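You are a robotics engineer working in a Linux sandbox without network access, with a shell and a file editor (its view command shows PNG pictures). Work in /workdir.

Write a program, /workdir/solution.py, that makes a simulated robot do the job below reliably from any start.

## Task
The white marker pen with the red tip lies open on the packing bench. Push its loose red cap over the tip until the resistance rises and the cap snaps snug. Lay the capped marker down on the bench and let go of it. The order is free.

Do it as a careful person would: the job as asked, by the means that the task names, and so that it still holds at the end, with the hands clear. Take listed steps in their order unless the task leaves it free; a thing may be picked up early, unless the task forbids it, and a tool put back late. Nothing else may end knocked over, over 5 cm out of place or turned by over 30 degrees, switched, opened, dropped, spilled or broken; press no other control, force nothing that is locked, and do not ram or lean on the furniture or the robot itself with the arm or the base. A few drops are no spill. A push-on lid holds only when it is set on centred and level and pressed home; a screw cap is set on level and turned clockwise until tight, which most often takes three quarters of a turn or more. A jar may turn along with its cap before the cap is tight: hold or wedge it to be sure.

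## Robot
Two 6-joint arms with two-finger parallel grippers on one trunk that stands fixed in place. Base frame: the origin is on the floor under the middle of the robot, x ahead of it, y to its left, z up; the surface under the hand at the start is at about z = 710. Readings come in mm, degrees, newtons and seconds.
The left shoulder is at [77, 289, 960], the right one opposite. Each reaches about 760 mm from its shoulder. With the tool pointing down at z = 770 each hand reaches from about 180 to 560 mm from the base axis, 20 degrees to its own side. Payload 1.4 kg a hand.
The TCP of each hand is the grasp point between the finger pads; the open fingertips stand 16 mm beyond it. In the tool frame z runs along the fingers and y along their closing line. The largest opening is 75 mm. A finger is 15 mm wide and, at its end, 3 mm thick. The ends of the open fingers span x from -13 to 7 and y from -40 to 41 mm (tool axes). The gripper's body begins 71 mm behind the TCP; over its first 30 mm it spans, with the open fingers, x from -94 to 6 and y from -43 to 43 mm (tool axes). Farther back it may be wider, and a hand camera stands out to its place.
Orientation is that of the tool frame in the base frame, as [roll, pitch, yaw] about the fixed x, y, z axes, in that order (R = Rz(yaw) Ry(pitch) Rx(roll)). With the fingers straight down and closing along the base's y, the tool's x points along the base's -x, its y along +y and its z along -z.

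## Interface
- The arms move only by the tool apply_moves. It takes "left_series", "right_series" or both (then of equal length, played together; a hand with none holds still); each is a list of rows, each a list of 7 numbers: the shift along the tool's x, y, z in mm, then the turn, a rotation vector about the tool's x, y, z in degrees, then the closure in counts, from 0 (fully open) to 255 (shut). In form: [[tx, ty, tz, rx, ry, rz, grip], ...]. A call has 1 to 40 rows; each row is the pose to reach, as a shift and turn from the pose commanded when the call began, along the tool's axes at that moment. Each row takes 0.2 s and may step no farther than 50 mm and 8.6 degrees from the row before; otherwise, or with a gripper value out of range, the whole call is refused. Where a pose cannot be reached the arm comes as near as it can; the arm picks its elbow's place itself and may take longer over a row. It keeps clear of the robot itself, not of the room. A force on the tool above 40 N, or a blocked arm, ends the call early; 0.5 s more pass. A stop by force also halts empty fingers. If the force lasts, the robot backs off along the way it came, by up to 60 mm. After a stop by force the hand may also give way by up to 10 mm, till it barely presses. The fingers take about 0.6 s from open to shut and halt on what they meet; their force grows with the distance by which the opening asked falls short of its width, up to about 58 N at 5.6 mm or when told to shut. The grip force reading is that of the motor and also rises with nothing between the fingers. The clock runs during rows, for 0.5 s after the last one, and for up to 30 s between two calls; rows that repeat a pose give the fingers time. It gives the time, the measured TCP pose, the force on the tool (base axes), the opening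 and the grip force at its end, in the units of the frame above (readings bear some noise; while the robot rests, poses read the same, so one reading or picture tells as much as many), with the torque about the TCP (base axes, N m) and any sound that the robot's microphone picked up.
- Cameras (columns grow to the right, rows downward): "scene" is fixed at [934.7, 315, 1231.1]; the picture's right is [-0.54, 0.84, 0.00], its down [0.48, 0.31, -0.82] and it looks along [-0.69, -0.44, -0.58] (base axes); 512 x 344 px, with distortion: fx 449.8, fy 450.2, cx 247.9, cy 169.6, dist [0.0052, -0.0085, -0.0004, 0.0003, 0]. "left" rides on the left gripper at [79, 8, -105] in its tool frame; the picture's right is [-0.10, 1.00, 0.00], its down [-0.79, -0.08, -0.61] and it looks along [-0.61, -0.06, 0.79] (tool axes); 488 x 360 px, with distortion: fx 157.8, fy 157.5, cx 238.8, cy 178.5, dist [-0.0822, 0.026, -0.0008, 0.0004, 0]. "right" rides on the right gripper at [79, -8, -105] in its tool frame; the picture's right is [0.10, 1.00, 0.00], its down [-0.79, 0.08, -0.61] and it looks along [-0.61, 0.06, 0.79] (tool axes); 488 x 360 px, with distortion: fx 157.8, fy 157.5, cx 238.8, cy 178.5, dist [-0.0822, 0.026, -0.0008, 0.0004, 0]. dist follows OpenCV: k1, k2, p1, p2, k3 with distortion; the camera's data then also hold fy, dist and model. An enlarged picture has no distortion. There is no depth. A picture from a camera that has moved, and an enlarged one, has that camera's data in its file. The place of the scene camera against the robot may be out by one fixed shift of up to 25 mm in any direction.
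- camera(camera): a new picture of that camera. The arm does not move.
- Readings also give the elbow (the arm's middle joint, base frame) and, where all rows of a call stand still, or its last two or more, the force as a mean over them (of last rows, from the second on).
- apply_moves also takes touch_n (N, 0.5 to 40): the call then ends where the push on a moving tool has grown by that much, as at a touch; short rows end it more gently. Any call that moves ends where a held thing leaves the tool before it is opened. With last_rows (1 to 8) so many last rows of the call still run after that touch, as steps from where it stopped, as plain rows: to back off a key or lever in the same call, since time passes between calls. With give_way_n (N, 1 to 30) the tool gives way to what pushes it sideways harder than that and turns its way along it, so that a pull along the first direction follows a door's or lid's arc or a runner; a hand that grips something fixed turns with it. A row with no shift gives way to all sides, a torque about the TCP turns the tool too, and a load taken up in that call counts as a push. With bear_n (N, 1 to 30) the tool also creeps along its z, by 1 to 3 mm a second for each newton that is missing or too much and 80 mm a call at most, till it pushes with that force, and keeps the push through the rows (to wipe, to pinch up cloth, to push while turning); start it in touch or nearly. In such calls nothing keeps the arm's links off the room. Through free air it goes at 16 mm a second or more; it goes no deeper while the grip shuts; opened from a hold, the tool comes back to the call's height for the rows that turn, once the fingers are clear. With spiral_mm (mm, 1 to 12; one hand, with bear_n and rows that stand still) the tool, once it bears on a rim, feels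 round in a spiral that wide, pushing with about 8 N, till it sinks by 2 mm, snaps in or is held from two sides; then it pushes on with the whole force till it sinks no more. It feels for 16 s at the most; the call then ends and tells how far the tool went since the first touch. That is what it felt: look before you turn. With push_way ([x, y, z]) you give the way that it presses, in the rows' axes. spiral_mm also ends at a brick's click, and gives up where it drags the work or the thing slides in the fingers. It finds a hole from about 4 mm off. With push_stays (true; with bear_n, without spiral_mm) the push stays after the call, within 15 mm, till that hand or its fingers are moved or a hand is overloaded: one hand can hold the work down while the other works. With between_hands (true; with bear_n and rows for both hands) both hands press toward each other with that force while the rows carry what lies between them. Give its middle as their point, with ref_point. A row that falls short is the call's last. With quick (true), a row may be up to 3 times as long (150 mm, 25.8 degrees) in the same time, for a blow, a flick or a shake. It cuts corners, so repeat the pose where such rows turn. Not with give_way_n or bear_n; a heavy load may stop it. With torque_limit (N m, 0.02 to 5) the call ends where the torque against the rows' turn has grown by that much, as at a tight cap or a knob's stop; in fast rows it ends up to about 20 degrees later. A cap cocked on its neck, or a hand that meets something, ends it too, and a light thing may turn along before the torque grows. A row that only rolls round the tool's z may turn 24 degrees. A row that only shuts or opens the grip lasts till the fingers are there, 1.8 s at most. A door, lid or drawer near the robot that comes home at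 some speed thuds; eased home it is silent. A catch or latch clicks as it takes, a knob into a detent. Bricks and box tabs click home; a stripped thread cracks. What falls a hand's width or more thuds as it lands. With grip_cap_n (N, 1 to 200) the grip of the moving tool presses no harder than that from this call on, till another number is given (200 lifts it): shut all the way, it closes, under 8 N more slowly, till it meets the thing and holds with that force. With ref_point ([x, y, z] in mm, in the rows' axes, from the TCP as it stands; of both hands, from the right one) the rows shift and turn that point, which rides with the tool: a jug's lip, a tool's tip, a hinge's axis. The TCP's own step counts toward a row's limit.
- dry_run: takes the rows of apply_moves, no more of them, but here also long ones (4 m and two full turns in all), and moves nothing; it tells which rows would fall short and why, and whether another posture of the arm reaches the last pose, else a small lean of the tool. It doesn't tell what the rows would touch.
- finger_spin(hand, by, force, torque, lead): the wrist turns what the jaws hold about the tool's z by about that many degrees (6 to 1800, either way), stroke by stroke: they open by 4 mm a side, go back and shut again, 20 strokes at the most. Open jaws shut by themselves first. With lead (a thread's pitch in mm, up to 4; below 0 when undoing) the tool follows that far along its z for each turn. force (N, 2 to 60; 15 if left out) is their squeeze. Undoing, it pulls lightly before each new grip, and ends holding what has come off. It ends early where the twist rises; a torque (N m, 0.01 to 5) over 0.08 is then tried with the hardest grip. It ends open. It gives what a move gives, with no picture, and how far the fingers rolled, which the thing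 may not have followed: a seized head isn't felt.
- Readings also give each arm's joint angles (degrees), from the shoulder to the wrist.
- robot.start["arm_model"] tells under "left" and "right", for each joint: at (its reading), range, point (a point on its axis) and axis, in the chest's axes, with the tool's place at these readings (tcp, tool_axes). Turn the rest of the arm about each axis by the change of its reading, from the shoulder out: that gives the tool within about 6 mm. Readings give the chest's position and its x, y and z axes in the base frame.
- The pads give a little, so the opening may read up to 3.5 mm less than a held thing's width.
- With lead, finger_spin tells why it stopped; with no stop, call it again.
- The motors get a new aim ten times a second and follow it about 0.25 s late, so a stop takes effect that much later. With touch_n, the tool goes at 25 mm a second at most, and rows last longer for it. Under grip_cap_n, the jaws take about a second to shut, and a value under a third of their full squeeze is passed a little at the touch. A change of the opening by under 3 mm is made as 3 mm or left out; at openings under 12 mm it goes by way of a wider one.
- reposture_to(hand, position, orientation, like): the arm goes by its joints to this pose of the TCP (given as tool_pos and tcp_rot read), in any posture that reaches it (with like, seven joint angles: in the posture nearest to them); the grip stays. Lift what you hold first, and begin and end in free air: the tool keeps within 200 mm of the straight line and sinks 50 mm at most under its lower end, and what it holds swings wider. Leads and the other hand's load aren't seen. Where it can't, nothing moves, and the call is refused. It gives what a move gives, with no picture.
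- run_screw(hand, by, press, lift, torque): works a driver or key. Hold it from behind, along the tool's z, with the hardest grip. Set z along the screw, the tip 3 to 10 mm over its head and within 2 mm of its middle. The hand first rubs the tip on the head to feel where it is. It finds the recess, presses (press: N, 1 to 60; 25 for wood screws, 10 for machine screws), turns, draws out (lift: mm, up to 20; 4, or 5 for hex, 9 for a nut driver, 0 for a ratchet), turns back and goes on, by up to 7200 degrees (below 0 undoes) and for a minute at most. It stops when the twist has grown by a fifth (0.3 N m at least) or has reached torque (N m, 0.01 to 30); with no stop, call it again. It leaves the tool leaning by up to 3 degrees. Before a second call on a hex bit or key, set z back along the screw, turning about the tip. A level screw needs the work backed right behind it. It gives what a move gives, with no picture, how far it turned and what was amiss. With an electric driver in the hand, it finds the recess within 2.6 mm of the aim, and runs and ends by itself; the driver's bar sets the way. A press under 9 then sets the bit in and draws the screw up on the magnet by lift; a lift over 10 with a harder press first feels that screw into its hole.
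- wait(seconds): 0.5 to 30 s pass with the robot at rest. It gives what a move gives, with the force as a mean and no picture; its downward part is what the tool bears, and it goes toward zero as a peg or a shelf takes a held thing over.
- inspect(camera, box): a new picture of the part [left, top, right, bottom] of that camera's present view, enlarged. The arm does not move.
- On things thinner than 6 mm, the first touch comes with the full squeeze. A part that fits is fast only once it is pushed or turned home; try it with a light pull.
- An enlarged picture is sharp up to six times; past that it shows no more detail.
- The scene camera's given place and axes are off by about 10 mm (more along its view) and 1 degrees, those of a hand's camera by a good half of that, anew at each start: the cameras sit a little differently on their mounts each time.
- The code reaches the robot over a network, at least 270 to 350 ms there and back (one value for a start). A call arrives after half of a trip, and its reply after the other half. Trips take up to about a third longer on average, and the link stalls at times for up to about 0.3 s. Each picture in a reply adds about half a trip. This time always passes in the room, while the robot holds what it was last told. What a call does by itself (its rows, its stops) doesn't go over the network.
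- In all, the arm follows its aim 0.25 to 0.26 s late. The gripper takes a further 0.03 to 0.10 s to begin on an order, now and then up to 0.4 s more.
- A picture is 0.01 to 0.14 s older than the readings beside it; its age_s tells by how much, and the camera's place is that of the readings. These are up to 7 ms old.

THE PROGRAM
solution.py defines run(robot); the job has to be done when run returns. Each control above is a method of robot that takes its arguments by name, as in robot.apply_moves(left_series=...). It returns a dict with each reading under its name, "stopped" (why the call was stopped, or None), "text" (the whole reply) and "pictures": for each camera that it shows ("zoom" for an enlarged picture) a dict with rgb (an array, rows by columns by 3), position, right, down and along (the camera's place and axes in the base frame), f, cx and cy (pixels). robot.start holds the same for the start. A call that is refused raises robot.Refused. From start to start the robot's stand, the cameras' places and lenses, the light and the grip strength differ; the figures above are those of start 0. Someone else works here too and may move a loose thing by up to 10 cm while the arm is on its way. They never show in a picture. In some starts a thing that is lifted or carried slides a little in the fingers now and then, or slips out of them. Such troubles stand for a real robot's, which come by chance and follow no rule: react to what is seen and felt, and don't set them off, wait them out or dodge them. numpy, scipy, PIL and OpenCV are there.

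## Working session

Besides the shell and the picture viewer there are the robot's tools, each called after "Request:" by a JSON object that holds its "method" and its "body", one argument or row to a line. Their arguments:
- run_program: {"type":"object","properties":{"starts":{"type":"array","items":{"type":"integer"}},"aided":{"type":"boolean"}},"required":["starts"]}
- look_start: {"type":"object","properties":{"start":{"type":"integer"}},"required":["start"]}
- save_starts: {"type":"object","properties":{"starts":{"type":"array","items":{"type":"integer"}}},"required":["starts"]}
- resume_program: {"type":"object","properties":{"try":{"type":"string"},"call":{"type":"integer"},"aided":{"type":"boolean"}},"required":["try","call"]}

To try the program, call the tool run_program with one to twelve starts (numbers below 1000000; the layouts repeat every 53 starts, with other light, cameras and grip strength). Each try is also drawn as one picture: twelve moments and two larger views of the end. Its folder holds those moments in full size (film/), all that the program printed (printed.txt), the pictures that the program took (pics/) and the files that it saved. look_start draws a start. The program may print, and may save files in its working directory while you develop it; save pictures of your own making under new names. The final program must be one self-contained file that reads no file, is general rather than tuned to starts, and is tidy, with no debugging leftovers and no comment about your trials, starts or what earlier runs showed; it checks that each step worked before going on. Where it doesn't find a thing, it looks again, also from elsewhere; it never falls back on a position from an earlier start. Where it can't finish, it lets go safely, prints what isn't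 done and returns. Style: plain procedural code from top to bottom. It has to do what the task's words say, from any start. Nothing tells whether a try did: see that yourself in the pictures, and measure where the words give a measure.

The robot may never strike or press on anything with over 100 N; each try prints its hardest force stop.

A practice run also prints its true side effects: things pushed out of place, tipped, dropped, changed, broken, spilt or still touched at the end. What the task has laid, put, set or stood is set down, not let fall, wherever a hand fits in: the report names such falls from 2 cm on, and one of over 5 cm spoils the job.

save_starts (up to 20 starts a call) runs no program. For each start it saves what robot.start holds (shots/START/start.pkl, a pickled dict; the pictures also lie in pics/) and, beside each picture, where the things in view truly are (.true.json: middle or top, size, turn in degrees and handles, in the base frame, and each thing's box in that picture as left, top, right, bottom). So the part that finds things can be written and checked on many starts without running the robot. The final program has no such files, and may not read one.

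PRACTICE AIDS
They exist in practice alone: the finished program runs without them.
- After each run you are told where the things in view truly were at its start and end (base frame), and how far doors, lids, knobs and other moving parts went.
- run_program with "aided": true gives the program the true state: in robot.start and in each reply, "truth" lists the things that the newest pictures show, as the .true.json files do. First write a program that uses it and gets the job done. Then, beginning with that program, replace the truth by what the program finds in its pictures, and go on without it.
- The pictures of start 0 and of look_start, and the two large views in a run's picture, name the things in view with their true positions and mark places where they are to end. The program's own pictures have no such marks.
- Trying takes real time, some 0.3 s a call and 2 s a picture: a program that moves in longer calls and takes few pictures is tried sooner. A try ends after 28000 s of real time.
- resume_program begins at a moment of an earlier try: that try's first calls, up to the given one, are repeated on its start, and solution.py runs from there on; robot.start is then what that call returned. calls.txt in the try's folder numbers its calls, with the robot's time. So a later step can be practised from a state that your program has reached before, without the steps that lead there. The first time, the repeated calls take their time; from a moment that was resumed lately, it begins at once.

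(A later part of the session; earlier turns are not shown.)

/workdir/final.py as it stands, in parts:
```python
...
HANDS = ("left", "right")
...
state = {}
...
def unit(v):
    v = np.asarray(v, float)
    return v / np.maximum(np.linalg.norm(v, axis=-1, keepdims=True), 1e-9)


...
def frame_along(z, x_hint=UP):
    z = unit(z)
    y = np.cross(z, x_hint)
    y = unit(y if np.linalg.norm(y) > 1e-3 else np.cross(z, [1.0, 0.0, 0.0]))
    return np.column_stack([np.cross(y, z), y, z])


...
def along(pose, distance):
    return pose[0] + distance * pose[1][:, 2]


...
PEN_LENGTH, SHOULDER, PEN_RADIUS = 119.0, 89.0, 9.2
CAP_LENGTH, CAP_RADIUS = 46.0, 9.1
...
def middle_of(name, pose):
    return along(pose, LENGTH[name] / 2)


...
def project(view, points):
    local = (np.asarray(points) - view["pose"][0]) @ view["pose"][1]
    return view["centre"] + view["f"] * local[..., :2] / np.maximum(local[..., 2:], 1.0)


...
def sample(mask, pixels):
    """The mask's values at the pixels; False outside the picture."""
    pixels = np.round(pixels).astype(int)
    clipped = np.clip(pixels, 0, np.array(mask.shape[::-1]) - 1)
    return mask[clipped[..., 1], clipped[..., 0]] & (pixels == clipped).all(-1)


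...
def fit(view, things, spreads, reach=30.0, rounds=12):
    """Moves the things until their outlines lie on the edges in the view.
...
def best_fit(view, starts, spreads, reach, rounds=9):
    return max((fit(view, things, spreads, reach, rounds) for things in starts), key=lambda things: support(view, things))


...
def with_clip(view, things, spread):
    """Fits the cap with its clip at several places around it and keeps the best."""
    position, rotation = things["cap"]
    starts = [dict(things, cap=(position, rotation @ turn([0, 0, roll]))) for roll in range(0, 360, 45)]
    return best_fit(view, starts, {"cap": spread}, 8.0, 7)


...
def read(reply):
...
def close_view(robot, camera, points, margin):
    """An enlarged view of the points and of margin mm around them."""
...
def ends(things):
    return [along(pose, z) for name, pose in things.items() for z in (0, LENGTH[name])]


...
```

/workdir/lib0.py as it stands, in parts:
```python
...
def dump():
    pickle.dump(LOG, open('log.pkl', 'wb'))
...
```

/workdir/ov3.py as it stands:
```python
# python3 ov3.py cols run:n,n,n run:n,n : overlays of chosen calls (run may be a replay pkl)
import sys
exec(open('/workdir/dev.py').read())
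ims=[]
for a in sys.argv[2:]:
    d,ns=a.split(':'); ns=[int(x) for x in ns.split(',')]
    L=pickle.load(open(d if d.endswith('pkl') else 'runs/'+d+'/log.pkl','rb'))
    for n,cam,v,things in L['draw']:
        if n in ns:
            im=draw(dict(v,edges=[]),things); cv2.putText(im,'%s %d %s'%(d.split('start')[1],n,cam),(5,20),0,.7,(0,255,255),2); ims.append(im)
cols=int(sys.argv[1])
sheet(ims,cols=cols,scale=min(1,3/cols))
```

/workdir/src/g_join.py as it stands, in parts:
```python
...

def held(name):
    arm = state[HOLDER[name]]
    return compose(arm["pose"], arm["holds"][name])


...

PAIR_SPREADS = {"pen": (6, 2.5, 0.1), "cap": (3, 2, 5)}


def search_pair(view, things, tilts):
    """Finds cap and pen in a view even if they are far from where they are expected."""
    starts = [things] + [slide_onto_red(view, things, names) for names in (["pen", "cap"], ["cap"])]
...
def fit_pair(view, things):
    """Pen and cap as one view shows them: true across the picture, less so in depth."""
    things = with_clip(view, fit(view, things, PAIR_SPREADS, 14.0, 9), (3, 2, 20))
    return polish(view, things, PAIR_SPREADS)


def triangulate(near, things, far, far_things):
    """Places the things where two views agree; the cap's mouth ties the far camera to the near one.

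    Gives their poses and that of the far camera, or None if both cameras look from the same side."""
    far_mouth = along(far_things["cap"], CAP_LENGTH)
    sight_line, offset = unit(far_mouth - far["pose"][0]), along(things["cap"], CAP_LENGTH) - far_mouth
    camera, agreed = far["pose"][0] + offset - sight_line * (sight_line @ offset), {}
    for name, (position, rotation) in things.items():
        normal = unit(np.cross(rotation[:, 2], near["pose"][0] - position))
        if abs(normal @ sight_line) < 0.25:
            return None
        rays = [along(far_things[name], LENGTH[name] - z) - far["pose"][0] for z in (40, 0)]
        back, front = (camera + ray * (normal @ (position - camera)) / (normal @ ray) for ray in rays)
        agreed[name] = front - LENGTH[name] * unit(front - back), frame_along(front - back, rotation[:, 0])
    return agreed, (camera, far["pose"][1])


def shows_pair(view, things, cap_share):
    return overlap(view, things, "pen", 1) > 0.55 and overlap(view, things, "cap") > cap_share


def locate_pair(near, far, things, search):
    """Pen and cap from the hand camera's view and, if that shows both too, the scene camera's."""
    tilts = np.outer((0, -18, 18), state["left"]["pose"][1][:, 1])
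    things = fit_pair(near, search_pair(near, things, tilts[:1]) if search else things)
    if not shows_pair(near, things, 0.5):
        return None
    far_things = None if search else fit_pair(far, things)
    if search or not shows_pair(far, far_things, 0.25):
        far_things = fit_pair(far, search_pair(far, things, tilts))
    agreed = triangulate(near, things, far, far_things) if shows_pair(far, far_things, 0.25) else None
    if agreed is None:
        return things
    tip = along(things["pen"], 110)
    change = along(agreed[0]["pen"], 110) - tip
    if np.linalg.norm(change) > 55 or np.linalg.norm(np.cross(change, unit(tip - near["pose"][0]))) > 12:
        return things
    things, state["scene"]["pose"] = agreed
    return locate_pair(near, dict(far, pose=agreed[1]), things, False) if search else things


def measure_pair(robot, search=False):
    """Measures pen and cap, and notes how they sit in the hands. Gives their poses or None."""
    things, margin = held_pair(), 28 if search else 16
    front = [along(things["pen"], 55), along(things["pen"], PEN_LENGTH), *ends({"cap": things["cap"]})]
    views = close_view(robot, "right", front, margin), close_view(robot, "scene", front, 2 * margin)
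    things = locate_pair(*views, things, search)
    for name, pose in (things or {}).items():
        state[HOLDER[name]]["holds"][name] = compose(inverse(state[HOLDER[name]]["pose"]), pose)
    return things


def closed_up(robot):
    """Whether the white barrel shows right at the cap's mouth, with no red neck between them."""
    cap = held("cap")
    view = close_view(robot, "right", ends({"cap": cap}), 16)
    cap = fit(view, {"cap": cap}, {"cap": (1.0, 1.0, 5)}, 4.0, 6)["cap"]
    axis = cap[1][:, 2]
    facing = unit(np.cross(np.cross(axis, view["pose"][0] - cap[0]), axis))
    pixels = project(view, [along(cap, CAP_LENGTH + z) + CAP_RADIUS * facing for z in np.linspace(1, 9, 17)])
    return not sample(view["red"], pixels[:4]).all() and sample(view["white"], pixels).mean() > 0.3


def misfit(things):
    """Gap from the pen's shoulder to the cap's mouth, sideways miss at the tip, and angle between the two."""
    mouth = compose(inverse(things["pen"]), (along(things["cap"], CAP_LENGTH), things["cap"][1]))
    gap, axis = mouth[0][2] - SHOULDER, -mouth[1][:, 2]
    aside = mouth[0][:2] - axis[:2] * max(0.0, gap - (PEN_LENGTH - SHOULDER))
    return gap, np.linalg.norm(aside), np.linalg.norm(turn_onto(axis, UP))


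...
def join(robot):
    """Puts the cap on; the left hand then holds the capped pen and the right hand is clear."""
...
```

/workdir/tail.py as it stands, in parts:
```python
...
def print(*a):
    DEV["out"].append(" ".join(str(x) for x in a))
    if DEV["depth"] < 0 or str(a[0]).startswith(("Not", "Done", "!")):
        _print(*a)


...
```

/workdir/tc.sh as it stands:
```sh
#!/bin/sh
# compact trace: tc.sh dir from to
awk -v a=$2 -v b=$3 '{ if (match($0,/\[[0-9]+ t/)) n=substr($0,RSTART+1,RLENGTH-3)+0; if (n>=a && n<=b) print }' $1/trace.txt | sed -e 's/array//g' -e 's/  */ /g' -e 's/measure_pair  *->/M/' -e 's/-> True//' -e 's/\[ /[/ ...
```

```bash
cd /workdir && ./tc.sh runs/015_start28 33 36 170;  ./tc.sh runs/015_start28 88 91 170; ./tc.sh runs/015_start28 143 185 190; echo == 29; ./tc.sh runs/015_start29 146 160 190; echo == 30; ./tc.sh runs/015_start30 124 150 190
```

```text
 [33 t70] set_grip right 0 40 8 -> None q [56. 54.7 82. 29.6 88.1 -8.8] F [-1.4 -0.6 3.6] w 18.6
 [34 t72] reach right 10  q [55.9 51.6 81.3 33.5 87.7 -8.9] F [0.1 0.5 -1.6] w 18.6 err [-1. -0.2 -4.4] [0.1 0.4 0.2]
[34 t72] pick_up right cap -> held 
! call 35 STOPPED stopped in row 37 (right hand): the force on the tool passed its limit at 40 N (the readings are from after the stop); the commanded pose is now the mea
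[35 t80] travel right 30 -> False q [38.2 79.9 27.4 71.4 121.6 102.9] F [-16.7 -13.3 -4.7] w 18.6
! FAULT drop right from [511.7 -7.1 741.2] call 37
 [88 t211] set_grip right 0 40 8 -> None q [39.1 60.7 80.7 40.8 114.5 -83. ] F [-1.1 0.9 3.9] w 18.0
 [89 t212] reach right 10  q [39. 56.9 81.8 44.5 114.3 -83. ] F [0.9 1.9 -2.5] w 17.6 err [-4.5 -3.6 -6. ] [-0.5 1. 0. ]
[89 t212] pick_up right cap -> held 
! call 90 STOPPED stopped in row 32 (right hand): the force on the tool passed its limit at 40 N (the readings are from after the stop); the commanded pose is now the mea
[90 t220] travel right 30 -> False q [34.3 79.5 27.7 70. 101.2 27.8] F [-4. -2.6 -4.2] w 17.2
! FAULT drop right from [486.3 -6.6 764.8] call 92
[144 t352] travel right 70  q [6.9 -15.2 128.6 46.4 85.7 -12.4] F [2. 1.2 0.8] w 0.0
 [146 t352] sight scene cap -> <[555.4 -100.1 722.3] az4.9 el-4.3> ov 0.92 sup 176/436 | pen [602.0, -10.0, 719.0] y-179.0 t90 | cap [577.0, -94.0, 719.0] y95.0 t90
 [147 t360] travel right 60  q [19.7 64. 40.8 65.7 86.3 46.3] F [-9.8 -4.2 -2.1] w 54.4
 [149 t360] sight right cap -> <[608.4 -73.5 733.4] az-173.3 el-0.2> ov 0.91 sup 154/335 | pen [602.0, -10.0, 719.0] y-179.0 t90 | cap [577.0, -94.0, 719.0] y95.0 t90
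! call 150 STOPPED stopped in row 5 (right hand): the force on the tool passed its limit at 40 N (the readings are from after the stop); the commanded pose is now the measured one
 [150 t366] travel right 60 -> False q [19.5 72.8 27.2 67.7 89.1 44. ] F [-7.7 -2.3 -2.5] w 54.4
 [152 t366] sight right cap -> <[584.8 -74.7 740.9] az6.8 el1.2> ov 0.90 sup 145/360 | pen [602.0, -10.0, 719.0] y-179.0 t90 | cap [577.0, -94.0, 719.0] y95.0 t90
 [153 t372] travel right 60  q [21.4 67.2 28.2 70.5 87.8 45.8] F [-7.2 -2.3 -4. ] w 54.4
 [155 t372] sight right cap -> <[624.5 -67.3 738.6] az-173.2 el-3.3> ov 0.91 sup 153/318 | pen [602.0, -10.0, 719.0] y-179.0 t90 | cap [577.0, -94.0, 719.0] y95.0 t90
 [156 t378] travel right 60  q [21.7 60.3 46.1 55. 88.3 36.6] F [15.5 5.3 -0.6] w 54.4
 [158 t378] sight right cap -> <[548.3 -86.5 715.8] az6.8 el-3.5> ov 0.93 sup 130/256 | pen [602.0, -10.0, 719.0] y-179.0 t90 | cap [577.0, -94.0, 719.0] y95.0 t90
[158 t378] pick_up right cap -> out of reach 
[159 t386] travel right 70  q [6. -16.1 129.1 45.4 84.2 -13.2] F [2.7 1. 0.7] w 54.4
 [161 t386] sight scene cap -> <[555.3 -100.1 722.1] az4.9 el-4.2> ov 0.92 sup 177/439 | pen [602.0, -10.0, 719.0] y-179.0 t90 | cap [577.0, -94.0, 719.0] y95.0 t90
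 [162 t395] travel right 60  q [25.3 38.9 97.2 4.1 103.5 15.7] F [-2.4 -1.7 0.9] w 54.4
 [164 t395] sight right cap -> <[562.1 -81.4 732.4] az6.9 el6.2> ov 0.91 sup 155/347 | pen [602.0, -10.0, 719.0] y-179.0 t90 | cap [577.0, -94.0, 719.0] y95.0 t90
 [165 t401] reach right 4.0 2  q [26.9 46. 98.4 -15.1 105.7 12.1] F [-1.1 -1.6 1.5] w 54.4 err [0.5 -0.4 1.4] [-0.3 -0.2 0.2]
 [166 t401] track right cap -> <[558.2 -83.3 732.5] az6.6 el6.0> ov 0.90 sup 117/389 | pen [602.0, -10.0, 719.0] y-179.0 t90 | cap [577.0, -94.0, 719.0] y95.0 t90
 [167 t404] reach right 4.0 2  q [27.1 50.1 99.7 -20.3 106.1 13.1] F [0.5 0. 1.9] w 54.4 err [-0.2 1.1 -0.2] [0.2 -0.3 -0.1]
 [168 t404] track right cap -> <[556.1 -83.3 732.7] az6.3 el6.1> ov 0.90 sup 106/364 | pen [602.0, -10.0, 719.0] y-179.0 t90 | cap [577.0, -94.0, 719.0] y95.0 t90
 [170 t408] reach right 2.5 2 8  q [27.2 53.4 99.7 -23.5 106.3 13.4] F [-0.9 -1.2 5.1] w 54.2 err [0.6 0.9 2.5] [0.3 -0.2 -0.1]
 [171 t412] set_grip right 0 40 8 -> None q [27.2 53.6 99.7 -24.2 106.6 13.6] F [-1. -0.5 4. ] w 19.2
 [172 t414] reach right 10  q [27.2 49.7 100.2 -19.8 106.6 13.5] F [3.2 1.1 -2.2] w 19.2 err [-2.7 -1.9 -8.2] [-0.5 0.9 0. ]
[172 t414] pick_up right cap -> held 
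 [173 t416] travel right 20  q [35.6 44.4 111.6 -25. 112.8 19.3] F [4. 2.4 -3. ] w 19.2
 [174 t418] reach right 3.0 3 5  q [35.8 48.4 111. -28.6 113.2 19.4] F [-1.4 -2.4 2.7] w 19.2 err [0.6 0.5 0.7] [0.2 -0.3 0. ]
 [175 t420] set_grip right 42 -> None q [36.1 48.5 110.7 -28.5 113.8 19.7] F [-2.1 -1.8 1.5] w 42.2
 [176 t423] reach right 20  q [36. 37.2 109.8 -16.4 113.8 19.6] F [2.3 0.3 -2.3] w 42.2 err [2.5 1.3 0.8] [0.1 -0.1 -0. ]
 [177 t428] travel right 70  q [6.5 -15.7 128.6 47.1 85.4 -12.9] F [3.1 2.8 1.8] w 42.2
[177 t428] set_down right  
 [179 t428] sight scene cap -> <[491.2 -63.8 720.4] az4.6 el-4.9> ov 0.94 sup 178/301 | pen [602.0, -10.0, 719.0] y-179.0 t90 | cap [516.0, -58.0, 719.0] y94.0 t90
 [180 t437] travel right 60  q [23.8 67.9 33.9 73.8 88.9 39.9] F [-10.1 -5.1 0.6] w 54.2
 [182 t437] sight right cap -> <[504.9 -41.7 720. ] az6.5 el4.9> ov 0.93 sup 194/224 | pen [602.0, -10.0, 719.0] y-179.0 t90 | cap [516.0, -58.0, 719.0] y94.0 t90
 [183 t443] reach right 4.0 2  q [27. 65. 49.1 51.3 90.8 30.8] F [2.3 1.2 -0.8] w 54.2 err [1.1 0.6 -1.8] [-0.1 -0.1 -0.2]
 [184 t443] track right cap -> <[500.6 -44. 721.3] az6.4 el6.0> ov 0.99 sup 215/261 | pen [602.0, -10.0, 719.0] y-179.0 t90 | cap [516.0, -58.0, 719.0] y94.0 t90
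 [185 t445] reach right 4.0 2  q [27.2 64.3 56.9 43.5 90.9 30.7] F [7.1 3. -1.8] w 54.2 err [-0.2 1.2 -0.1] [0. 0.2 0.2]
== 29
[147 t338] travel right 70  q [6.3 -15. 128.4 46. 85.5 -12.9] F [3.6 2.1 2.4] w 0.0
 [150 t338] sight scene cap -> None | pen [601.0, 40.0, 719.0] y180.0 t90 | cap [630.0, -57.0, 718.0] y72.0 t90
 [151 t338] sight left cap -> None 
 [153 t338] sight right cap -> <[611.4 -84.9 716.5] az172.8 el6.7> ov 0.90 sup 50/146 | pen [601.0, 40.0, 719.0] y180.0 t90 | cap [630.0, -57.0, 718.0] y72.0 t90
 [154 t351] travel right 60  q [21.4 66.9 35.1 68.6 90.8 60. ] F [-5.3 -1.7 1. ] w 54.5
 [156 t351] sight right cap -> <[608.5 -52.2 711.7] az-17.5 el-0.3> ov 0.94 sup 154/267 | pen [601.0, 40.0, 719.0] y180.0 t90 | cap [630.0, -57.0, 718.0] y72.0 t90
 [158 t365] travel right 60  q [37.9 64.5 49.2 51.4 114. -94.9] F [-5. -4.7 0.6] w 54.5
 [160 t365] sight right cap -> <[611.5 -55.1 718. ] az-17.8 el0.6> ov 0.90 sup 180/199 | pen [601.0, 40.0, 719.0] y180.0 t90 | cap [630.0, -57.0, 718.0] y72.0 t90
[160 t365] pick_up right cap -> out of reach 
== 30
 [124 t266] reach right 10  q [41.8 53.9 75.4 30. 95. 10.3] F [0.9 -0.7 -1.6] w 17.1 err [0.5 -0.5 -4.5] [-0.2 0.3 -0. ]
[124 t266] pick_up right cap -> held 
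[125 t269] travel right 35  q [26.2 27.3 119.3 13.2 92. 5.9] F [3.5 2.3 -2.1] w 17.1
 [127 t269] sight scene pen -> <[372.3 -153.5 728. ] az58.7 el-0.9> ov 0.93 sup 137/266 | pen [407.0, -117.0, 719.0] y149.0 t90 | cap [391.0, -140.0, 776.0] y171.0 t2
 [128 t275] travel left 60  q [47.9 42. 69. 61.8 120.8 59.6] F [-3.9 6.6 -1.6] w 56.8
 [130 t275] sight left pen -> <[367.2 -155.4 712.1] az57.9 el1.2> ov 0.60 sup 62/207 | pen [407.0, -117.0, 719.0] y149.0 t90 | cap [391.0, -141.0, 776.0] y171.0 t2
 [132 t279] reach left 4.0 2  q [48. 42.5 68.6 61.5 121.2 59.9] F [-2.1 4.4 -0.4] w 56.8 err [20.1 113.6 112. ] [1.8 17.6 -5.3]
 [133 t279] track left pen -> None | pen [407.0, -117.0, 719.0] y149.0 t90 | cap [391.0, -141.0, 776.0] y171.0 t2
[133 t279] pick_up left pen -> missed 
[134 t284] travel left 70  q [5.7 -15.1 128.4 46.4 85. -13.4] F [3.5 -2.5 1.1] w 56.8
 [136 t284] sight scene pen -> <[372.4 -153.5 728.1] az58.7 el-0.9> ov 0.93 sup 139/266 | pen [407.0, -117.0, 719.0] y149.0 t90 | cap [391.0, -141.0, 776.0] y171.0 t2
 [137 t290] travel left 60  q [47.3 41.4 70.3 61.6 120.3 57.7] F [-3.3 4.6 -1.4] w 56.8
 [139 t290] sight left pen -> <[366.4 -155.6 712.5] az57.4 el0.5> ov 0.90 sup 85/240 | pen [407.0, -117.0, 719.0] y149.0 t90 | cap [391.0, -141.0, 776.0] y171.0 t2
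 [141 t295] reach left 4.0 2  q [47.3 41.7 69.9 61.6 120.3 58. ] F [-2.8 4.6 -0.2] w 56.8 err [18.3 121.9 111.7] [3.3 18.8 -5.9]
 [142 t295] track left pen -> <[366.6 -155.6 713. ] az57.3 el0.2> ov 0.87 sup 96/269 | pen [407.0, -117.0, 719.0] y149.0 t90 | cap [391.0, -141.0, 776.0] y171.0 t2
 [144 t298] reach left 4.0 2  q [47.3 41.6 70. 61.5 120.3 58. ] F [-2.9 5.3 -0.1] w 56.8 err [18. 121.7 141.3] [3.5 18.6 -5.8]
 [145 t298] track left pen -> <[366.6 -155.9 712.8] az57.5 el0.6> ov 0.86 sup 96/268 | pen [407.0, -117.0, 719.0] y149.0 t90 | cap [391.0, -141.0, 776.0] y171.0 t2
 [147 t301] reach left 2.5 2 8  q [47.3 41.7 69.9 61.6 120.3 58.1] F [-2.5 5.4 -0.7] w 56.8 err [18.3 121.9 166.3] [3.1 18.8 -5.9]
 [148 t304] set_grip left 0 200 8 -> None q [47.3 41.9 69.7 61. 120.3 58.1] F [1.8 -2.2 1.5] w 0.0
 [149 t306] set_grip left 42 -> None q [47.3 41.9 69.7 61.1 120.3 58.1] F [0.9 1.6 1.1] w 42.6
 [150 t308] reach left 20  q [47.3 42.3 53.6 77.6 120.2 58. ] F [-3.1 4.1 -1.4] w 42.6 err [-1.1 1.5 -2.4] [0.5 0.6 -0.1]
[150 t308] pick_up left pen -> missed 
```

```bash
cd /workdir && for s in 28 29; do grep -E "sight .* cap|pick_up" runs/015_start$s/trace.txt | sed -E -e 's/.*\[([0-9]+) t[0-9]+\] sight (.).* az(-?[0-9]+)\.. el(-?[0-9]+).*sup ([0-9\/]+).*/\1\2:\3(\5)/' -e 's/.*sight (.).*None.*/\1:None/' -e 's/.*pick_up.*-> (.*)/\1|/' | tr '\n' ' ' | tr '|' '\n'; done; python3 - <<'E'
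import pickle
s=pickle.load(open('/workdir/shots/0/start.pkl','rb')); print(s['arm_model']['right']['range'])
E
python3 ov3.py 5 015_start28:146,149,152,155,158,164,179,182 015_start29:149,150,153,156,160
```

```text
6s:11(170/188) 9r:37(183/211) held 
 24s:61(165/188) 27r:64(183/219) held 
 40s:-167(84/173) 43r:22(170/218) 46r:22(164/218) held 
 59s:-8(166/191) 62r:-5(179/203) held 
 78s:-32(154/200) 81r:-26(160/207) held 
 95s:178(174/210) 98r:-179(166/213) held 
 111s:-161(161/182) 114r:-159(165/207) held 
 128s:110(127/180) 131r:112(160/251) held 
 146s:4(176/436) 149r:-173(154/335) 152r:6(145/360) 155r:-173(153/318) 158r:6(130/256) out of reach 
 161s:4(177/439) 164r:6(155/347) held 
 179s:4(178/301) 182r:6(194/224) held 
 193s:-88(147/179) 196l:-90(91/125) held 
 236s:-78(156/229) 6s:-16(176/265) 9r:-122(183/205) held 
 25s:155(124/204) 28r:158(192/204) held 
 43s:24(161/180) 46r:25(169/269) held 
 60s:163(176/216) 63r:164(179/203) held 
 77s:-168(149/174) 80r:-167(185/211) held 
 94s:-103(183/204) 97r:-106(177/212) held 
 111s:-134(130/196) 114r:-134(144/211) held 
 130s:-14(169/359) 133r:-13(154/387) held 
 s:None l:None 153r:172(50/146) 156r:-17(154/267) 160r:-17(180/199) out of reach 
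 s:None l:None 167r:172(52/103) 170r:-18(161/268) 173r:-18(171/306) held 
 192s:-19(185/357) 195r:-17(190/390) held 
 207s:-89(143/186) 210l:-91(87/126) held 
 252s:-81(157/275) [[-148.0, 173.0], [-88.0, 118.0], [0.0, 0.0], [2.0, 175.0], [-88.0, 88.0], [2.0, 178.0], [-118.0, 118.0]]
```

View /workdir/m.png

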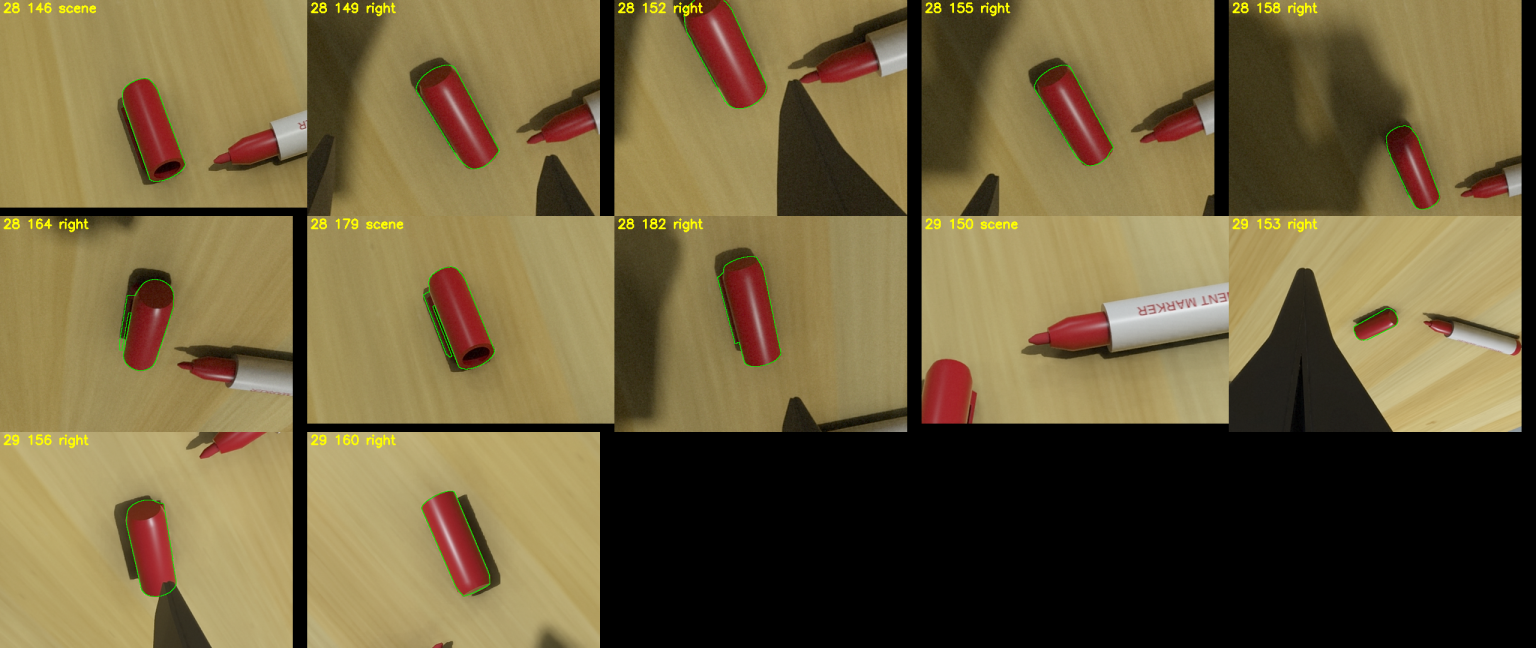

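```bash
cd /workdir && cat > evj.py <<'E'
# python3 evj.py [names] : pair measurements with the present src on saved joins; gap error against the truth
import sys,copy,os
from multiprocessing import Pool
exec(open('/workdir/dev.py').read())
class Fake:
    def __init__(s,calls): s.c={k['camera']:r for _,_,k,r in calls}
    def inspect(s,camera,box): return s.c[camera]
_fp=fit_pair; FITS={}
def fit_pair(view,things,*a):
    r=_fp(view,things,*a); FITS[id(view['rgb'])]=(view,r); return r
def one(name):
    S=pickle.load(open('/workdir/joins/%s.pkl'%name,'rb')); out=[]; errs=[]; key=None; draw=[]
    for s in S:
        st=copy.deepcopy(s['state'])
        k=tuple(np.r_[st['left'].get('set down at',(np.zeros(3),))[0],st['right'].get('set down at',(np.zeros(3),))[0]].round(2))
        first=k!=key
        if not first:
            for h in HANDS: st[h]['holds']=state[h]['holds'] or st[h]['holds']
            st['scene']['pose']=state['scene']['pose']
        key=k; state.clear(); state.update(st)
        t=s['truth']; tg=np.linalg.norm(np.array(t['pen']['centre'])-t['cap']['centre'])-52.5 if t['pen'] and t['cap'] else None
        if s['kind']=='closed':
            out.append('C%d%s'%(closed_up(Fake(s['calls'])),'' if tg is None else '/%.0f'%tg)); continue
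        if len(s['calls'])!=2: continue
        FITS.clear()
        r=measure_pair(Fake(s['calls']),first or s['search'])
        draw+=[(s['n']-1+i,('right','scene')[i],v,th) for i,(v,th) in enumerate(FITS.values())]
        if r is None: out.append('None'); continue
        g,a,an=misfit(r); one=any(r is f[1] for f in FITS.values())
        if tg is not None:
            e=np.linalg.norm(middle_of('pen',r['pen'])-middle_of('cap',r['cap']))-52.5-tg
            if tg<60: errs.append(e)
            out.append('%.0f%+.0f%s'%(tg,e,'*'*one))
        else: out.append('(%.0f,%.0f,%.0f)%s'%(g,a,an,'*'*one))
    pickle.dump({'draw':draw},open('/tmp/ev_%s.pkl'%name,'wb'))
    return name[:3]+'_'+name[9:]+' '+' '.join(out),errs
if __name__=='__main__':
    names=sys.argv[1:] or sorted(os.path.basename(f)[:-4] for f in glob.glob('/workdir/joins/*.pkl'))
    E=[]
    for line,e in Pool(2).imap(one,names): print(line); E+=e
    E=np.abs(E); print('n %d mean %.2f p90 %.1f max %.1f'%(len(E),E.mean(),np.percentile(E,90),E.max()))
E
head -c 600 dev.py; export OMP_NUM_THREADS=1 OPENBLAS_NUM_THREADS=1; time python3 evj.py
```

```text
import pickle, json, glob, os, time
exec(''.join(open(f).read() for f in sorted(glob.glob('/workdir/src/*.py'))))
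np.set_printoptions(precision=2,suppress=True,linewidth=200)
def basepose(c):
    return np.array(c['position']), Rotation.from_matrix(np.array([c['right'],c['down'],c['along']]).T).as_matrix()
def draw(view,things,gain=1.4):
    H,W=view['rgb'].shape[:2]
    im=(255*(view['rgb'][:,:,::-1]/255.)**(1/gain)).astype(np.uint8).copy()
    px=np.stack(np.meshgrid(np.arange(W),np.arange(H)),-1).reshape(-1,2).astype(float)
    if things:
        r,w=outline_distances(view,things,px)
      012_10 49+0 37+1 19+1 10+1 C1/1
012_11 51+0 37+0 39+1 39+1 39+0 22+3 38-0 30+3 32+2 31+2 51+1 39-0 23+3 42-0 24+3 17+3 C1/0
012_12 50+2 37+2 20+2 9+2 C1/0
012_13 51-2 39-1 18+3 12+1 C1/-0
012_14 51+0 41+1 32+0 33+0 37+1 22+0 15+1 8+0 6+1 3+2 51+1 44+0 43+0 40+0 41+0 40+0 40+1 45+0 38+0 34+0 30+1 30+1 35+1 22+0 6+1 4+1 C1/0
012_16 49+1 37+1 19+1 8+1 C1/0
012_5 51+0 36+1 19+1 11+1 C1/-0
012_9 47+1 38+1 20+1 11+1 C1/0
013_17 (65,13,6) (50,2,0) (38,1,0) (13,1,1) C1
013_18 (75,4,7) (50,1,0) (36,2,0) (17,1,0) (3,1,3) C1
013_19 (69,24,6) (50,2,1) (36,2,1) (14,0,2) C1
013_22 (84,18,6) (50,5,0) (37,3,0) (21,2,1) (6,0,0) C1
013_23 (68,15,8) (48,5,0) (38,2,0) (17,1,0) (11,0,0) C1
013_38 (88,5,1) (47,3,0) (36,1,1) (16,0,0) C1
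014_20 77-2 51-1 39-0 16-1 C1/0
014_21 None 71+2 50+1 37-0 12+2 C1/0
014_24 None 82+9 67+8 54+6 46+5 47+2 38+1 30+4 28+7 47+1 38+1 12+11 C1/-0
014_25 82+2 47+1 37+0 14+1 C1/-1
014_26 80+6 46+1 36+1 13+4 C1/0
014_27 77+2 49+0 36+0 13+2 C1/0
015_1 76+1* 48-1* 37-13 20-1 11-7 C1/-0
015_24 96-29* 80-28* 67-22* 59-14 62-3* 42-15 30-14 31-14 49-19 36-19 81-3 56-7 43-7 20-3 12+1 C0/0 0-3 C0/-1 -1-4 C0/-0 0-3 70-8 59-12 48-13 26-12 C1/-0
015_28 88+3 50+0 36+1 15+1 C1/1
015_29 71+3 48+0 36-0 17+2 4+2 C1/-0
015_3 86-12* 62-9* 49+0 46+1* 38+2* 11+0* C1/0
n 121 mean 2.60 p90 7.3 max 18.8
real	2m39.373s
user	5m7.466s
sys	0m1.106s
```

```bash
cd /workdir && cp src/g_join.py /tmp/g_join_before.py && python3 - <<'E'
s=open('/workdir/src/g_join.py').read()
a=s.index('def triangulate'); b=s.index('def shows_pair')
s=s[:a]+'''def tied(view, seen, things, name):
    """The camera's position, shifted across its line of sight so that it sees the thing where it is."""
    mark = along(seen[name], MARK[name])
    sight_line, offset = unit(mark - view["pose"][0]), along(things[name], MARK[name]) - mark
    return view["pose"][0] + offset - sight_line * (sight_line @ offset)


def triangulate(near, things, far, far_things):
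    """Puts each thing's axis where two views agree, or gives None if both look from the same side."""
    camera, agreed = tied(far, far_things, things, "cap"), {}
    for name, (position, rotation) in things.items():
        near_ray = along(things[name], MARK[name]) - near["pose"][0]
        normal = unit(np.cross(rotation[:, 2], near_ray))
        rays = [unit(along(far_things[name], MARK[name] - z) - far["pose"][0]) for z in (40, 0)]
        if abs(normal @ rays[1]) < 0.25:
            return None
        back, front = (camera + line * (normal @ (position - camera)) / (normal @ line) for line in rays)
        axis, across = unit(front - back), np.cross(normal, near_ray)
        slide = across @ (near["pose"][0] - front) / (across @ axis)
        agreed[name] = front + (slide - MARK[name]) * axis, frame_along(axis, rotation[:, 0])
    return agreed


'''+s[b:]
a=s.index('    if agreed is None:\n        return things'); b=s.index('def measure_pair')
s=s[:a]+'''    if agreed is None or np.linalg.norm(middle_of("pen", agreed["pen"]) - middle_of("pen", things["pen"])) > 55:
        return things
    state["scene"]["pose"] = tied(far, far_things, agreed, "pen"), far["pose"][1]
    return locate_pair(near, dict(far, pose=state["scene"]["pose"]), agreed, False) if search else agreed


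'''+s[b:]
s=s.replace('''

PAIR_SPREADS = {"pen": (6, 2.5, 0.1), "cap": (3, 2, 5)}

''','\n')
s=s.replace('''def held(name):''','''PAIR_SPREADS = {"pen": (6, 2.5, 0.1), "cap": (3, 2, 5)}
MARK = {"pen": SHOULDER + 8, "cap": CAP_LENGTH}   # the place along each that pictures pin down best


def held(name):''')
a=s.index('def closed_up'); b=s.index('def misfit')
s=s[:a]+'''def closed_up(robot):
    """Whether the bright barrel shows right at the cap's mouth, with no red neck between them."""
    cap = held("cap")
    view = close_view(robot, "right", ends({"cap": cap}), 16)
    cap = fit(view, {"cap": cap}, {"cap": (1.0, 1.0, 5)}, 4.0, 6)["cap"]
    axis = cap[1][:, 2]
    facing = unit(np.cross(np.cross(axis, view["pose"][0] - cap[0]), axis))
    pixels = project(view, [along(cap, CAP_LENGTH + z) + CAP_RADIUS * facing for z in np.linspace(1, 9, 17)])
    bright = view["rgb"][..., 1] > np.median(view["rgb"][..., 1])
    return not sample(view["red"], pixels[:4]).all() and sample(view["white"] | bright, pixels).mean() > 0.3


'''+s[b:]
open('/workdir/src/g_join.py','w').write(s)
E
export OMP_NUM_THREADS=1 OPENBLAS_NUM_THREADS=1; time python3 evj.py
```

```text
012_10 49-0 37+0 19+1 10+3 C1/1
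012_11 51+0 37+1 39+1 39+2 39+1 22+3 38-1 30+0 32+1 31-1 51-2 39+1 23+3 42-2 24+3 17+3 C1/0
012_12 50-2 37-0 20+3 9+3 C1/0
012_13 51-1 39-1 18+1 12-1 C1/-0
012_14 51-2 41-1 32-1 33-1 37-1 22-0 15+3 8+2 6+3 3+4 51-2 44+1 43-2 40-0 41-2 40-2 40+1 45-2 38-1 34+1 30-0 30-1 35-1 22-1 6+3 4+2 C1/0
012_16 49-1 37-1 19+3 8+3 C1/0
012_5 51-1 36-0 19+1 11+0 C1/-0
012_9 47-1 38-0 20+2 11+3 C1/0
013_17 (69,14,6) (52,2,0) (40,1,0) (13,1,1) C1
013_18 (75,4,7) (50,1,0) (36,2,0) (15,1,0) (6,1,3) C1
013_19 (73,24,6) (52,2,1) (39,2,1) (13,0,2) C1
013_22 (85,18,6) (51,5,0) (38,3,0) (27,2,2) (6,0,1) C1
013_23 (75,15,8) (56,5,0) (47,3,1) (20,1,0) (11,0,0) C1
013_38 (83,5,1) (45,3,0) (35,1,1) (14,0,0) C1
014_20 77+7 51+3 39+3 16+7 C1/0
014_21 None 71+2 50+2 37+1 12+1 C1/0
014_24 None 82+5 67+5 54+4 46+3 47+2 38+1 30+0 28+6 47+1 38+2 12+0 C1/-0
014_25 82+2 47+1 37+0 14+1 C1/-1
014_26 80+2 46+1 36+1 13+1 C1/0
014_27 77+1 49-0 36-0 13+1 C1/0
015_1 76+1* 48-1* 37+3 20+0* 11-1* C1/-0
015_24 96-29* 80-28* 67-22* 59-8 62-2* 42-4 30-0 31-5* 49-3* 36-2* 81+12 56+11 43+8 20+3 12-3 C1/0 0-2 C1/-1 -1-1 C1/-0 0-1 70-2 59+0 48-0 26+0 C1/-0
015_28 88+7 50+4 36+3 15+2 C1/1
015_29 71+4 48+2 36+1 17+1 4+1 C1/-0
015_3 86-12* 62-9* 49+3 46+2* 38+2* 11+0* C1/0
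n 121 mean 1.81 p90 3.5 max 11.3
real	2m44.517s
user	5m18.546s
sys	0m1.213s
```

```bash
cd /workdir && grep -E "measure_pair|push" runs/013_start23/trace.txt | sed -e 's/  */ /g' | cut -c1-220; python3 ov3.py 4 /tmp/ev_013_start23.pkl:42,43,45,46,48,49 /tmp/ev_014_start20.pkl:63,64 /tmp/ev_015_start24.pkl:81,82 /tmp/ev_015_start28.pkl:212,213
```

```text
 [40 t79] measure_pair -> az-70.1 el10.6 az108.5 el-18.2 ov 0.93 0.86 ov 0.95 0.45 MISFIT (67.8 15.3 7.7) inhand [ 5.3 15.2 13.2] -41 [ 0.9 -0.1 -2. ] 19 F [ 5.3 -0.4 -1. ]
 [43 t87] measure_pair -> az-69.8 el10.9 az110.1 el-10.7 ov 0.98 0.84 ov 0.94 0.45 MISFIT (47.7 4.7 0.2) inhand [ 3.7 17.9 13.1] -42 [ 0.6 -0. -1.3] 19 F [-3.9 0.1 2.6]
 [46 t92] measure_pair -> az-69.7 el11.1 az110.1 el-10.7 ov 0.99 0.83 ov 0.94 0.45 MISFIT (37.7 2.4 0.4) inhand [ 3.7 17.6 13.1] -42 [ 0.6 -0. -1.7] 19 F [-3. -1.1 1.2]
 [49 t97] measure_pair -> az-70.2 el11.2 az110.0 el-10.9 ov 0.99 0.83 ov 0.80 0.52 MISFIT (17.4 1.0 0.4) inhand [ 7.4 17.7 9.9] -42 [ 0.5 0.1 -1.6] 19 F [ 3.9 0.6 -2.6]
 [52 t101] measure_pair -> az-69.8 el11.2 az110.0 el-10.8 ov 0.99 0.84 ov 0.73 0.53 MISFIT (11.2 0.1 0.4) inhand [ 9.9 17.6 8.6] -42 [ 0.2 0.1 -1. ] 19 F [ 3.6 -0.4 -2.8]
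push 7 strayed 3.7 [array([-4.3, 5.8, -2.6]), array([ 3.1, -8. , 1.5])] gap -2.6
push 15 strayed 5.2 [array([-4.3, 11.8, -5.2]), array([ 7.1, -14.3, 1.8])] gap -6.6
push 22 strayed 7.5 [array([-8.5, 19. , -4.2]), array([ 1.8, -19.5, 5. ])] gap -9.7
push 0 strayed 1.0 [array([ 0.7, 0.2, -1. ]), array([ 3.3, 0. , -2.1])] gap 0.1
push -5 strayed 3.1 [array([ 3.6, -2.7, 1.5]), array([-1.5, 3.6, -1.9])] gap 4.9
push 0 strayed 0.9 [array([-4.2, 0.9, 0.7]), array([-0.4, -0.9, 0.1])] gap 0.2
 [59 t117] push_home -> True 
```

View /workdir/m.png

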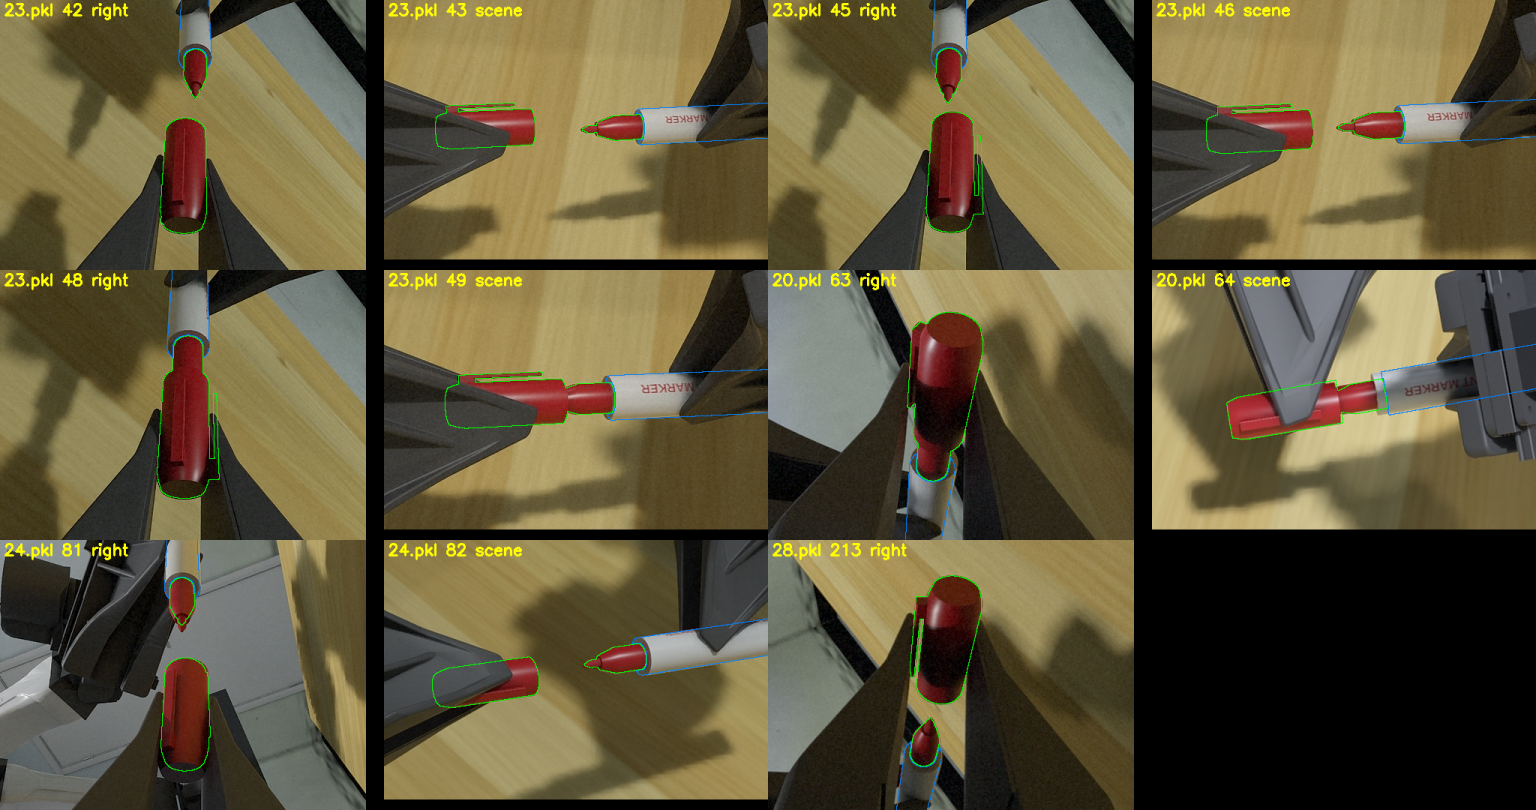

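```bash
cd /workdir && python3 - <<'E'
s=open('/workdir/src/g_join.py').read()
s=s.replace('''front + (slide - MARK[name]) * axis''','''front + (slide / 2 - MARK[name]) * axis''')
s=s.replace('shows_pair(far, far_things, 0.25)','shows_pair(far, far_things, 0.18)')
open('/workdir/src/g_join.py','w').write(s)
E
export OMP_NUM_THREADS=1 OPENBLAS_NUM_THREADS=1; time python3 evj.py
```

```text
012_10 49+0 37+1 19+1 10+2 C1/1
012_11 51+0 37+1 39+1 39+1 39+1 22+3 38-1 30+2 32+2 31+0 51-0 39+0 23+3 42-1 24+3 17+3 C1/0
012_12 50+0 37+1 20+2 9+2 C1/0
012_13 51-2 39-1 18+2 12+0 C1/-0
012_14 51-1 41-0 32-0 33-1 37+0 22-0 15+2 8+1 6+2 3+3 51-0 44+1 43-1 40+0 41-1 40-1 40+1 45-1 38-1 34+0 30+0 30-0 35-0 22-0 6+2 4+2 C1/0
012_16 49+0 37+0 19+2 8+2 C1/0
012_5 51-0 36+0 19+1 11+1 C1/-0
012_9 47+0 38+0 20+2 11+2 C1/0
013_17 (67,14,6) (51,2,0) (39,0,0) (13,1,1) C1
013_18 (75,4,7) (50,1,0) (37,2,0) (16,1,0) (4,1,3) C1
013_19 (71,24,6) (51,2,1) (37,2,1) (13,0,2) C1
013_22 (85,18,6) (50,5,0) (37,3,0) (23,2,1) (6,0,1) C1
013_23 (75,15,8) (56,5,0) (46,3,1) (20,1,0) (12,0,1) C1
013_38 (86,5,1) (46,3,0) (36,1,1) (15,0,0) C1
014_20 77+1 51+1 39+1 16+2 C1/0
014_21 None 71+2 50+1 37+0 12+1 C1/0
014_24 None 82+8 67+7 54+6 46+5 47+2 38+1 30+0 28+9 47+1 38+2 12+2 C1/-0
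014_25 82+2 47+1 37+0 14+1 C1/-1
014_26 80+4 46+1 36+1 13+3 C1/0
014_27 77+2 49+0 36+0 13+1 C1/0
015_1 76-6 48-0 37+2 20+2 11+2 C1/-0
015_24 96-29* 80-28* 67-21 59-14 62-10 42-7 30-6 31-4 49-4 36-3 81+8 56+5 43+4 20+3 12+2 C1/0 0-1 C1/-1 -1-1* C1/-0 0-2* 70+2 59-2 48+1 26+2 C1/-0
015_28 88+5 50+2 36+2 15+2 C1/1
015_29 71+3 48+1 36+0 17+2 4+2 C1/-0
015_3 86-12* 62-8 49-9 46-6 38-3 11+1 C1/0
n 121 mean 1.73 p90 3.2 max 14.4
real	2m44.574s
user	5m10.889s
sys	0m0.969s
```

```bash
cd /workdir && cat > dbg.py <<'E'
import sys
exec(open('/workdir/evj.py').read().split("if __name__")[0])
_tri=triangulate
def triangulate(near,things,far,ft):
    r=_tri(near,things,far,ft)
    cam=near['pose']
    loc=lambda p:((p-cam[0])@cam[1]).round(1)
    print(' near',np.round(misfit(things),1),'far',np.round(misfit(ft),1),'agreed',r and np.round(misfit(r),1),'cap mouth in cam',loc(along(things['cap'],46)),'axis',(things['cap'][1][:,2]@cam[1]).round(2),'pen',loc(along(things['pen'],97)),r and loc(along(r['pen'],97)),'farcam',far['pose'][0].round())
    return r
print(one(sys.argv[1])[0])
E
python3 dbg.py 013_start23
```

```text
 near [60.7  5.3  3.5] far [66.2 15.9  7.2] agreed [72.3 14.7  7.1] cap mouth in cam [  4.  -26.5 142.3] axis [ 0.03 -0.86  0.51] pen [ 10.9 -71.4 169.6] [ 12.  -75.4 187.7] farcam [ 940.   72. 1292.]
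 near [74.9 16.5  5.8] far [73.7 15.2  8.1] agreed [74.6 15.1  7.9] cap mouth in cam [  4.  -26.3 141.8] axis [ 0.03 -0.85  0.52] pen [ 12.4 -77.5 188.6] [ 12.4 -77.  188.9] farcam [ 949.   81. 1282.]
 near [56.1  5.9  0.3] far [54.4  6.7  1. ] agreed [55.6  4.7  0.2] cap mouth in cam [  4.  -26.6 142.7] axis [ 0.03 -0.86  0.51] pen [ 10.1 -65.9 170.4] [ 10.1 -65.3 170.1] farcam [ 949.   83. 1281.]
 near [45.5  2.8  0.5] far [43.9  1.2  1.2] agreed [46.1  2.5  0.6] cap mouth in cam [  4.  -26.6 142.8] axis [ 0.03 -0.86  0.51] pen [  2.7 -58.3 163.1] [  2.7 -58.  164.4] farcam [ 949.   84. 1281.]
 near [20.9  0.7  2.7] far [20.2  1.4  1. ] agreed [20.2  0.9  0.2] cap mouth in cam [  4.1 -26.7 143.4] axis [ 0.03 -0.86  0.51] pen [  5.1 -37.4 150.6] [  5.1 -37.3 149.6] farcam [ 949.   84. 1280.]
 near [11.   0.4  2.6] far [12.8  1.6  0.7] agreed [11.8  0.2  0.5] cap mouth in cam [  4.1 -26.6 143.1] axis [ 0.03 -0.86  0.51] pen [  4.3 -29.4 144.4] [  4.3 -29.9 145.1] farcam [ 950.   84. 1280.]
013_23 (75,15,8) (56,5,0) (46,3,1) (20,1,0) (12,0,1) C1
```

```bash
cd /workdir && python3 - <<'E'
s=open('/workdir/src/g_join.py').read()
s=s.replace('''    things = with_clip(view, fit(view, things, PAIR_SPREADS, 14.0, 9), (3, 2, 20))
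''','''    starts = [dict(things, cap=(along(things["cap"], -back), things["cap"][1])) for back in (0, 6, 13)]
    things = with_clip(view, best_fit(view, starts, PAIR_SPREADS, 14.0), (3, 2, 20))
''')
open('/workdir/src/g_join.py','w').write(s)
E
export OMP_NUM_THREADS=1 OPENBLAS_NUM_THREADS=1; time python3 evj.py
```

```text
012_10 49+0 37+1 19+1 10+2 C1/1
012_11 51+0 37+1 39+1 39+1 39+1 22+3 38-1 30+2 32+2 31+0 51-0 39+1 23+3 42-1 24+3 17+3 C1/0
012_12 50+0 37+1 20+2 9+2 C1/0
012_13 51-2 39-1 18+2 12+1 C1/-0
012_14 51-1 41-0 32-0 33-1 37+0 22-0 15+2 8+1 6+2 3+3 51+4 44-0 43-1 40+0 41-1 40-1 40+1 45-1 38-1 34+0 30+0 30+6 35+0 22-0 6+2 4+2 C1/0
012_16 49+0 37+0 19+2 8+2 C1/0
012_5 51-0 36+0 19+1 11+1 C1/-0
012_9 47+0 38+0 20+2 11+2 C1/0
013_17 (67,14,6) (51,2,0) (39,0,0) (13,1,1) C1
013_18 (75,4,7) (50,1,0) (37,2,0) (24,3,0) (10,6,4) C1
013_19 (71,24,6) (51,2,1) (37,2,1) (19,3,2) C1
013_22 (85,18,6) (50,5,0) (37,3,0) (23,2,1) (6,0,1) C1
013_23 (75,15,8) (56,5,0) (46,3,1) (20,1,0) (12,0,0) C1
013_38 (86,5,1) (46,3,0) (36,1,1) (15,0,0) C1
014_20 77+1 51+1 39+1 16+2 C1/0
014_21 None 71+2 50+1 37+0 12+1 C1/0
014_24 None 82+8 67+7 54+10 46+5 47+3 38+2 30+1 28+4 47+2 38+2 12+9 C1/-0
014_25 82+2 47+1 37+0 14+1 C1/-1
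014_26 80+4 46+1 36+1 13+3 C1/0
014_27 77+2 49+0 36+0 13+6 C1/0
015_1 76-0 48+2 37+1 20+2 11+2 C1/-0
015_24 96-27* 80-27* 67-21 59-16 62-3 42+0 30+0 31+0 49-0 36-0 81+7 56+4 43+4 20+3 12+2 C1/0 0-2 C1/-1 -1+2 C0/-0 0+2 70+2 59+2 48+0 26+2 C1/-0
015_28 88+5 50+2 36+2 15+2 C1/1
015_29 71+3 48+1 36+0 17+2 4+2 C1/-0
015_3 86-12* 62-9* 49+2 46+2 38+2 11+1 C1/0
n 121 mean 1.66 p90 3.0 max 16.1
real	3m54.925s
user	7m38.248s
sys	0m1.279s
```

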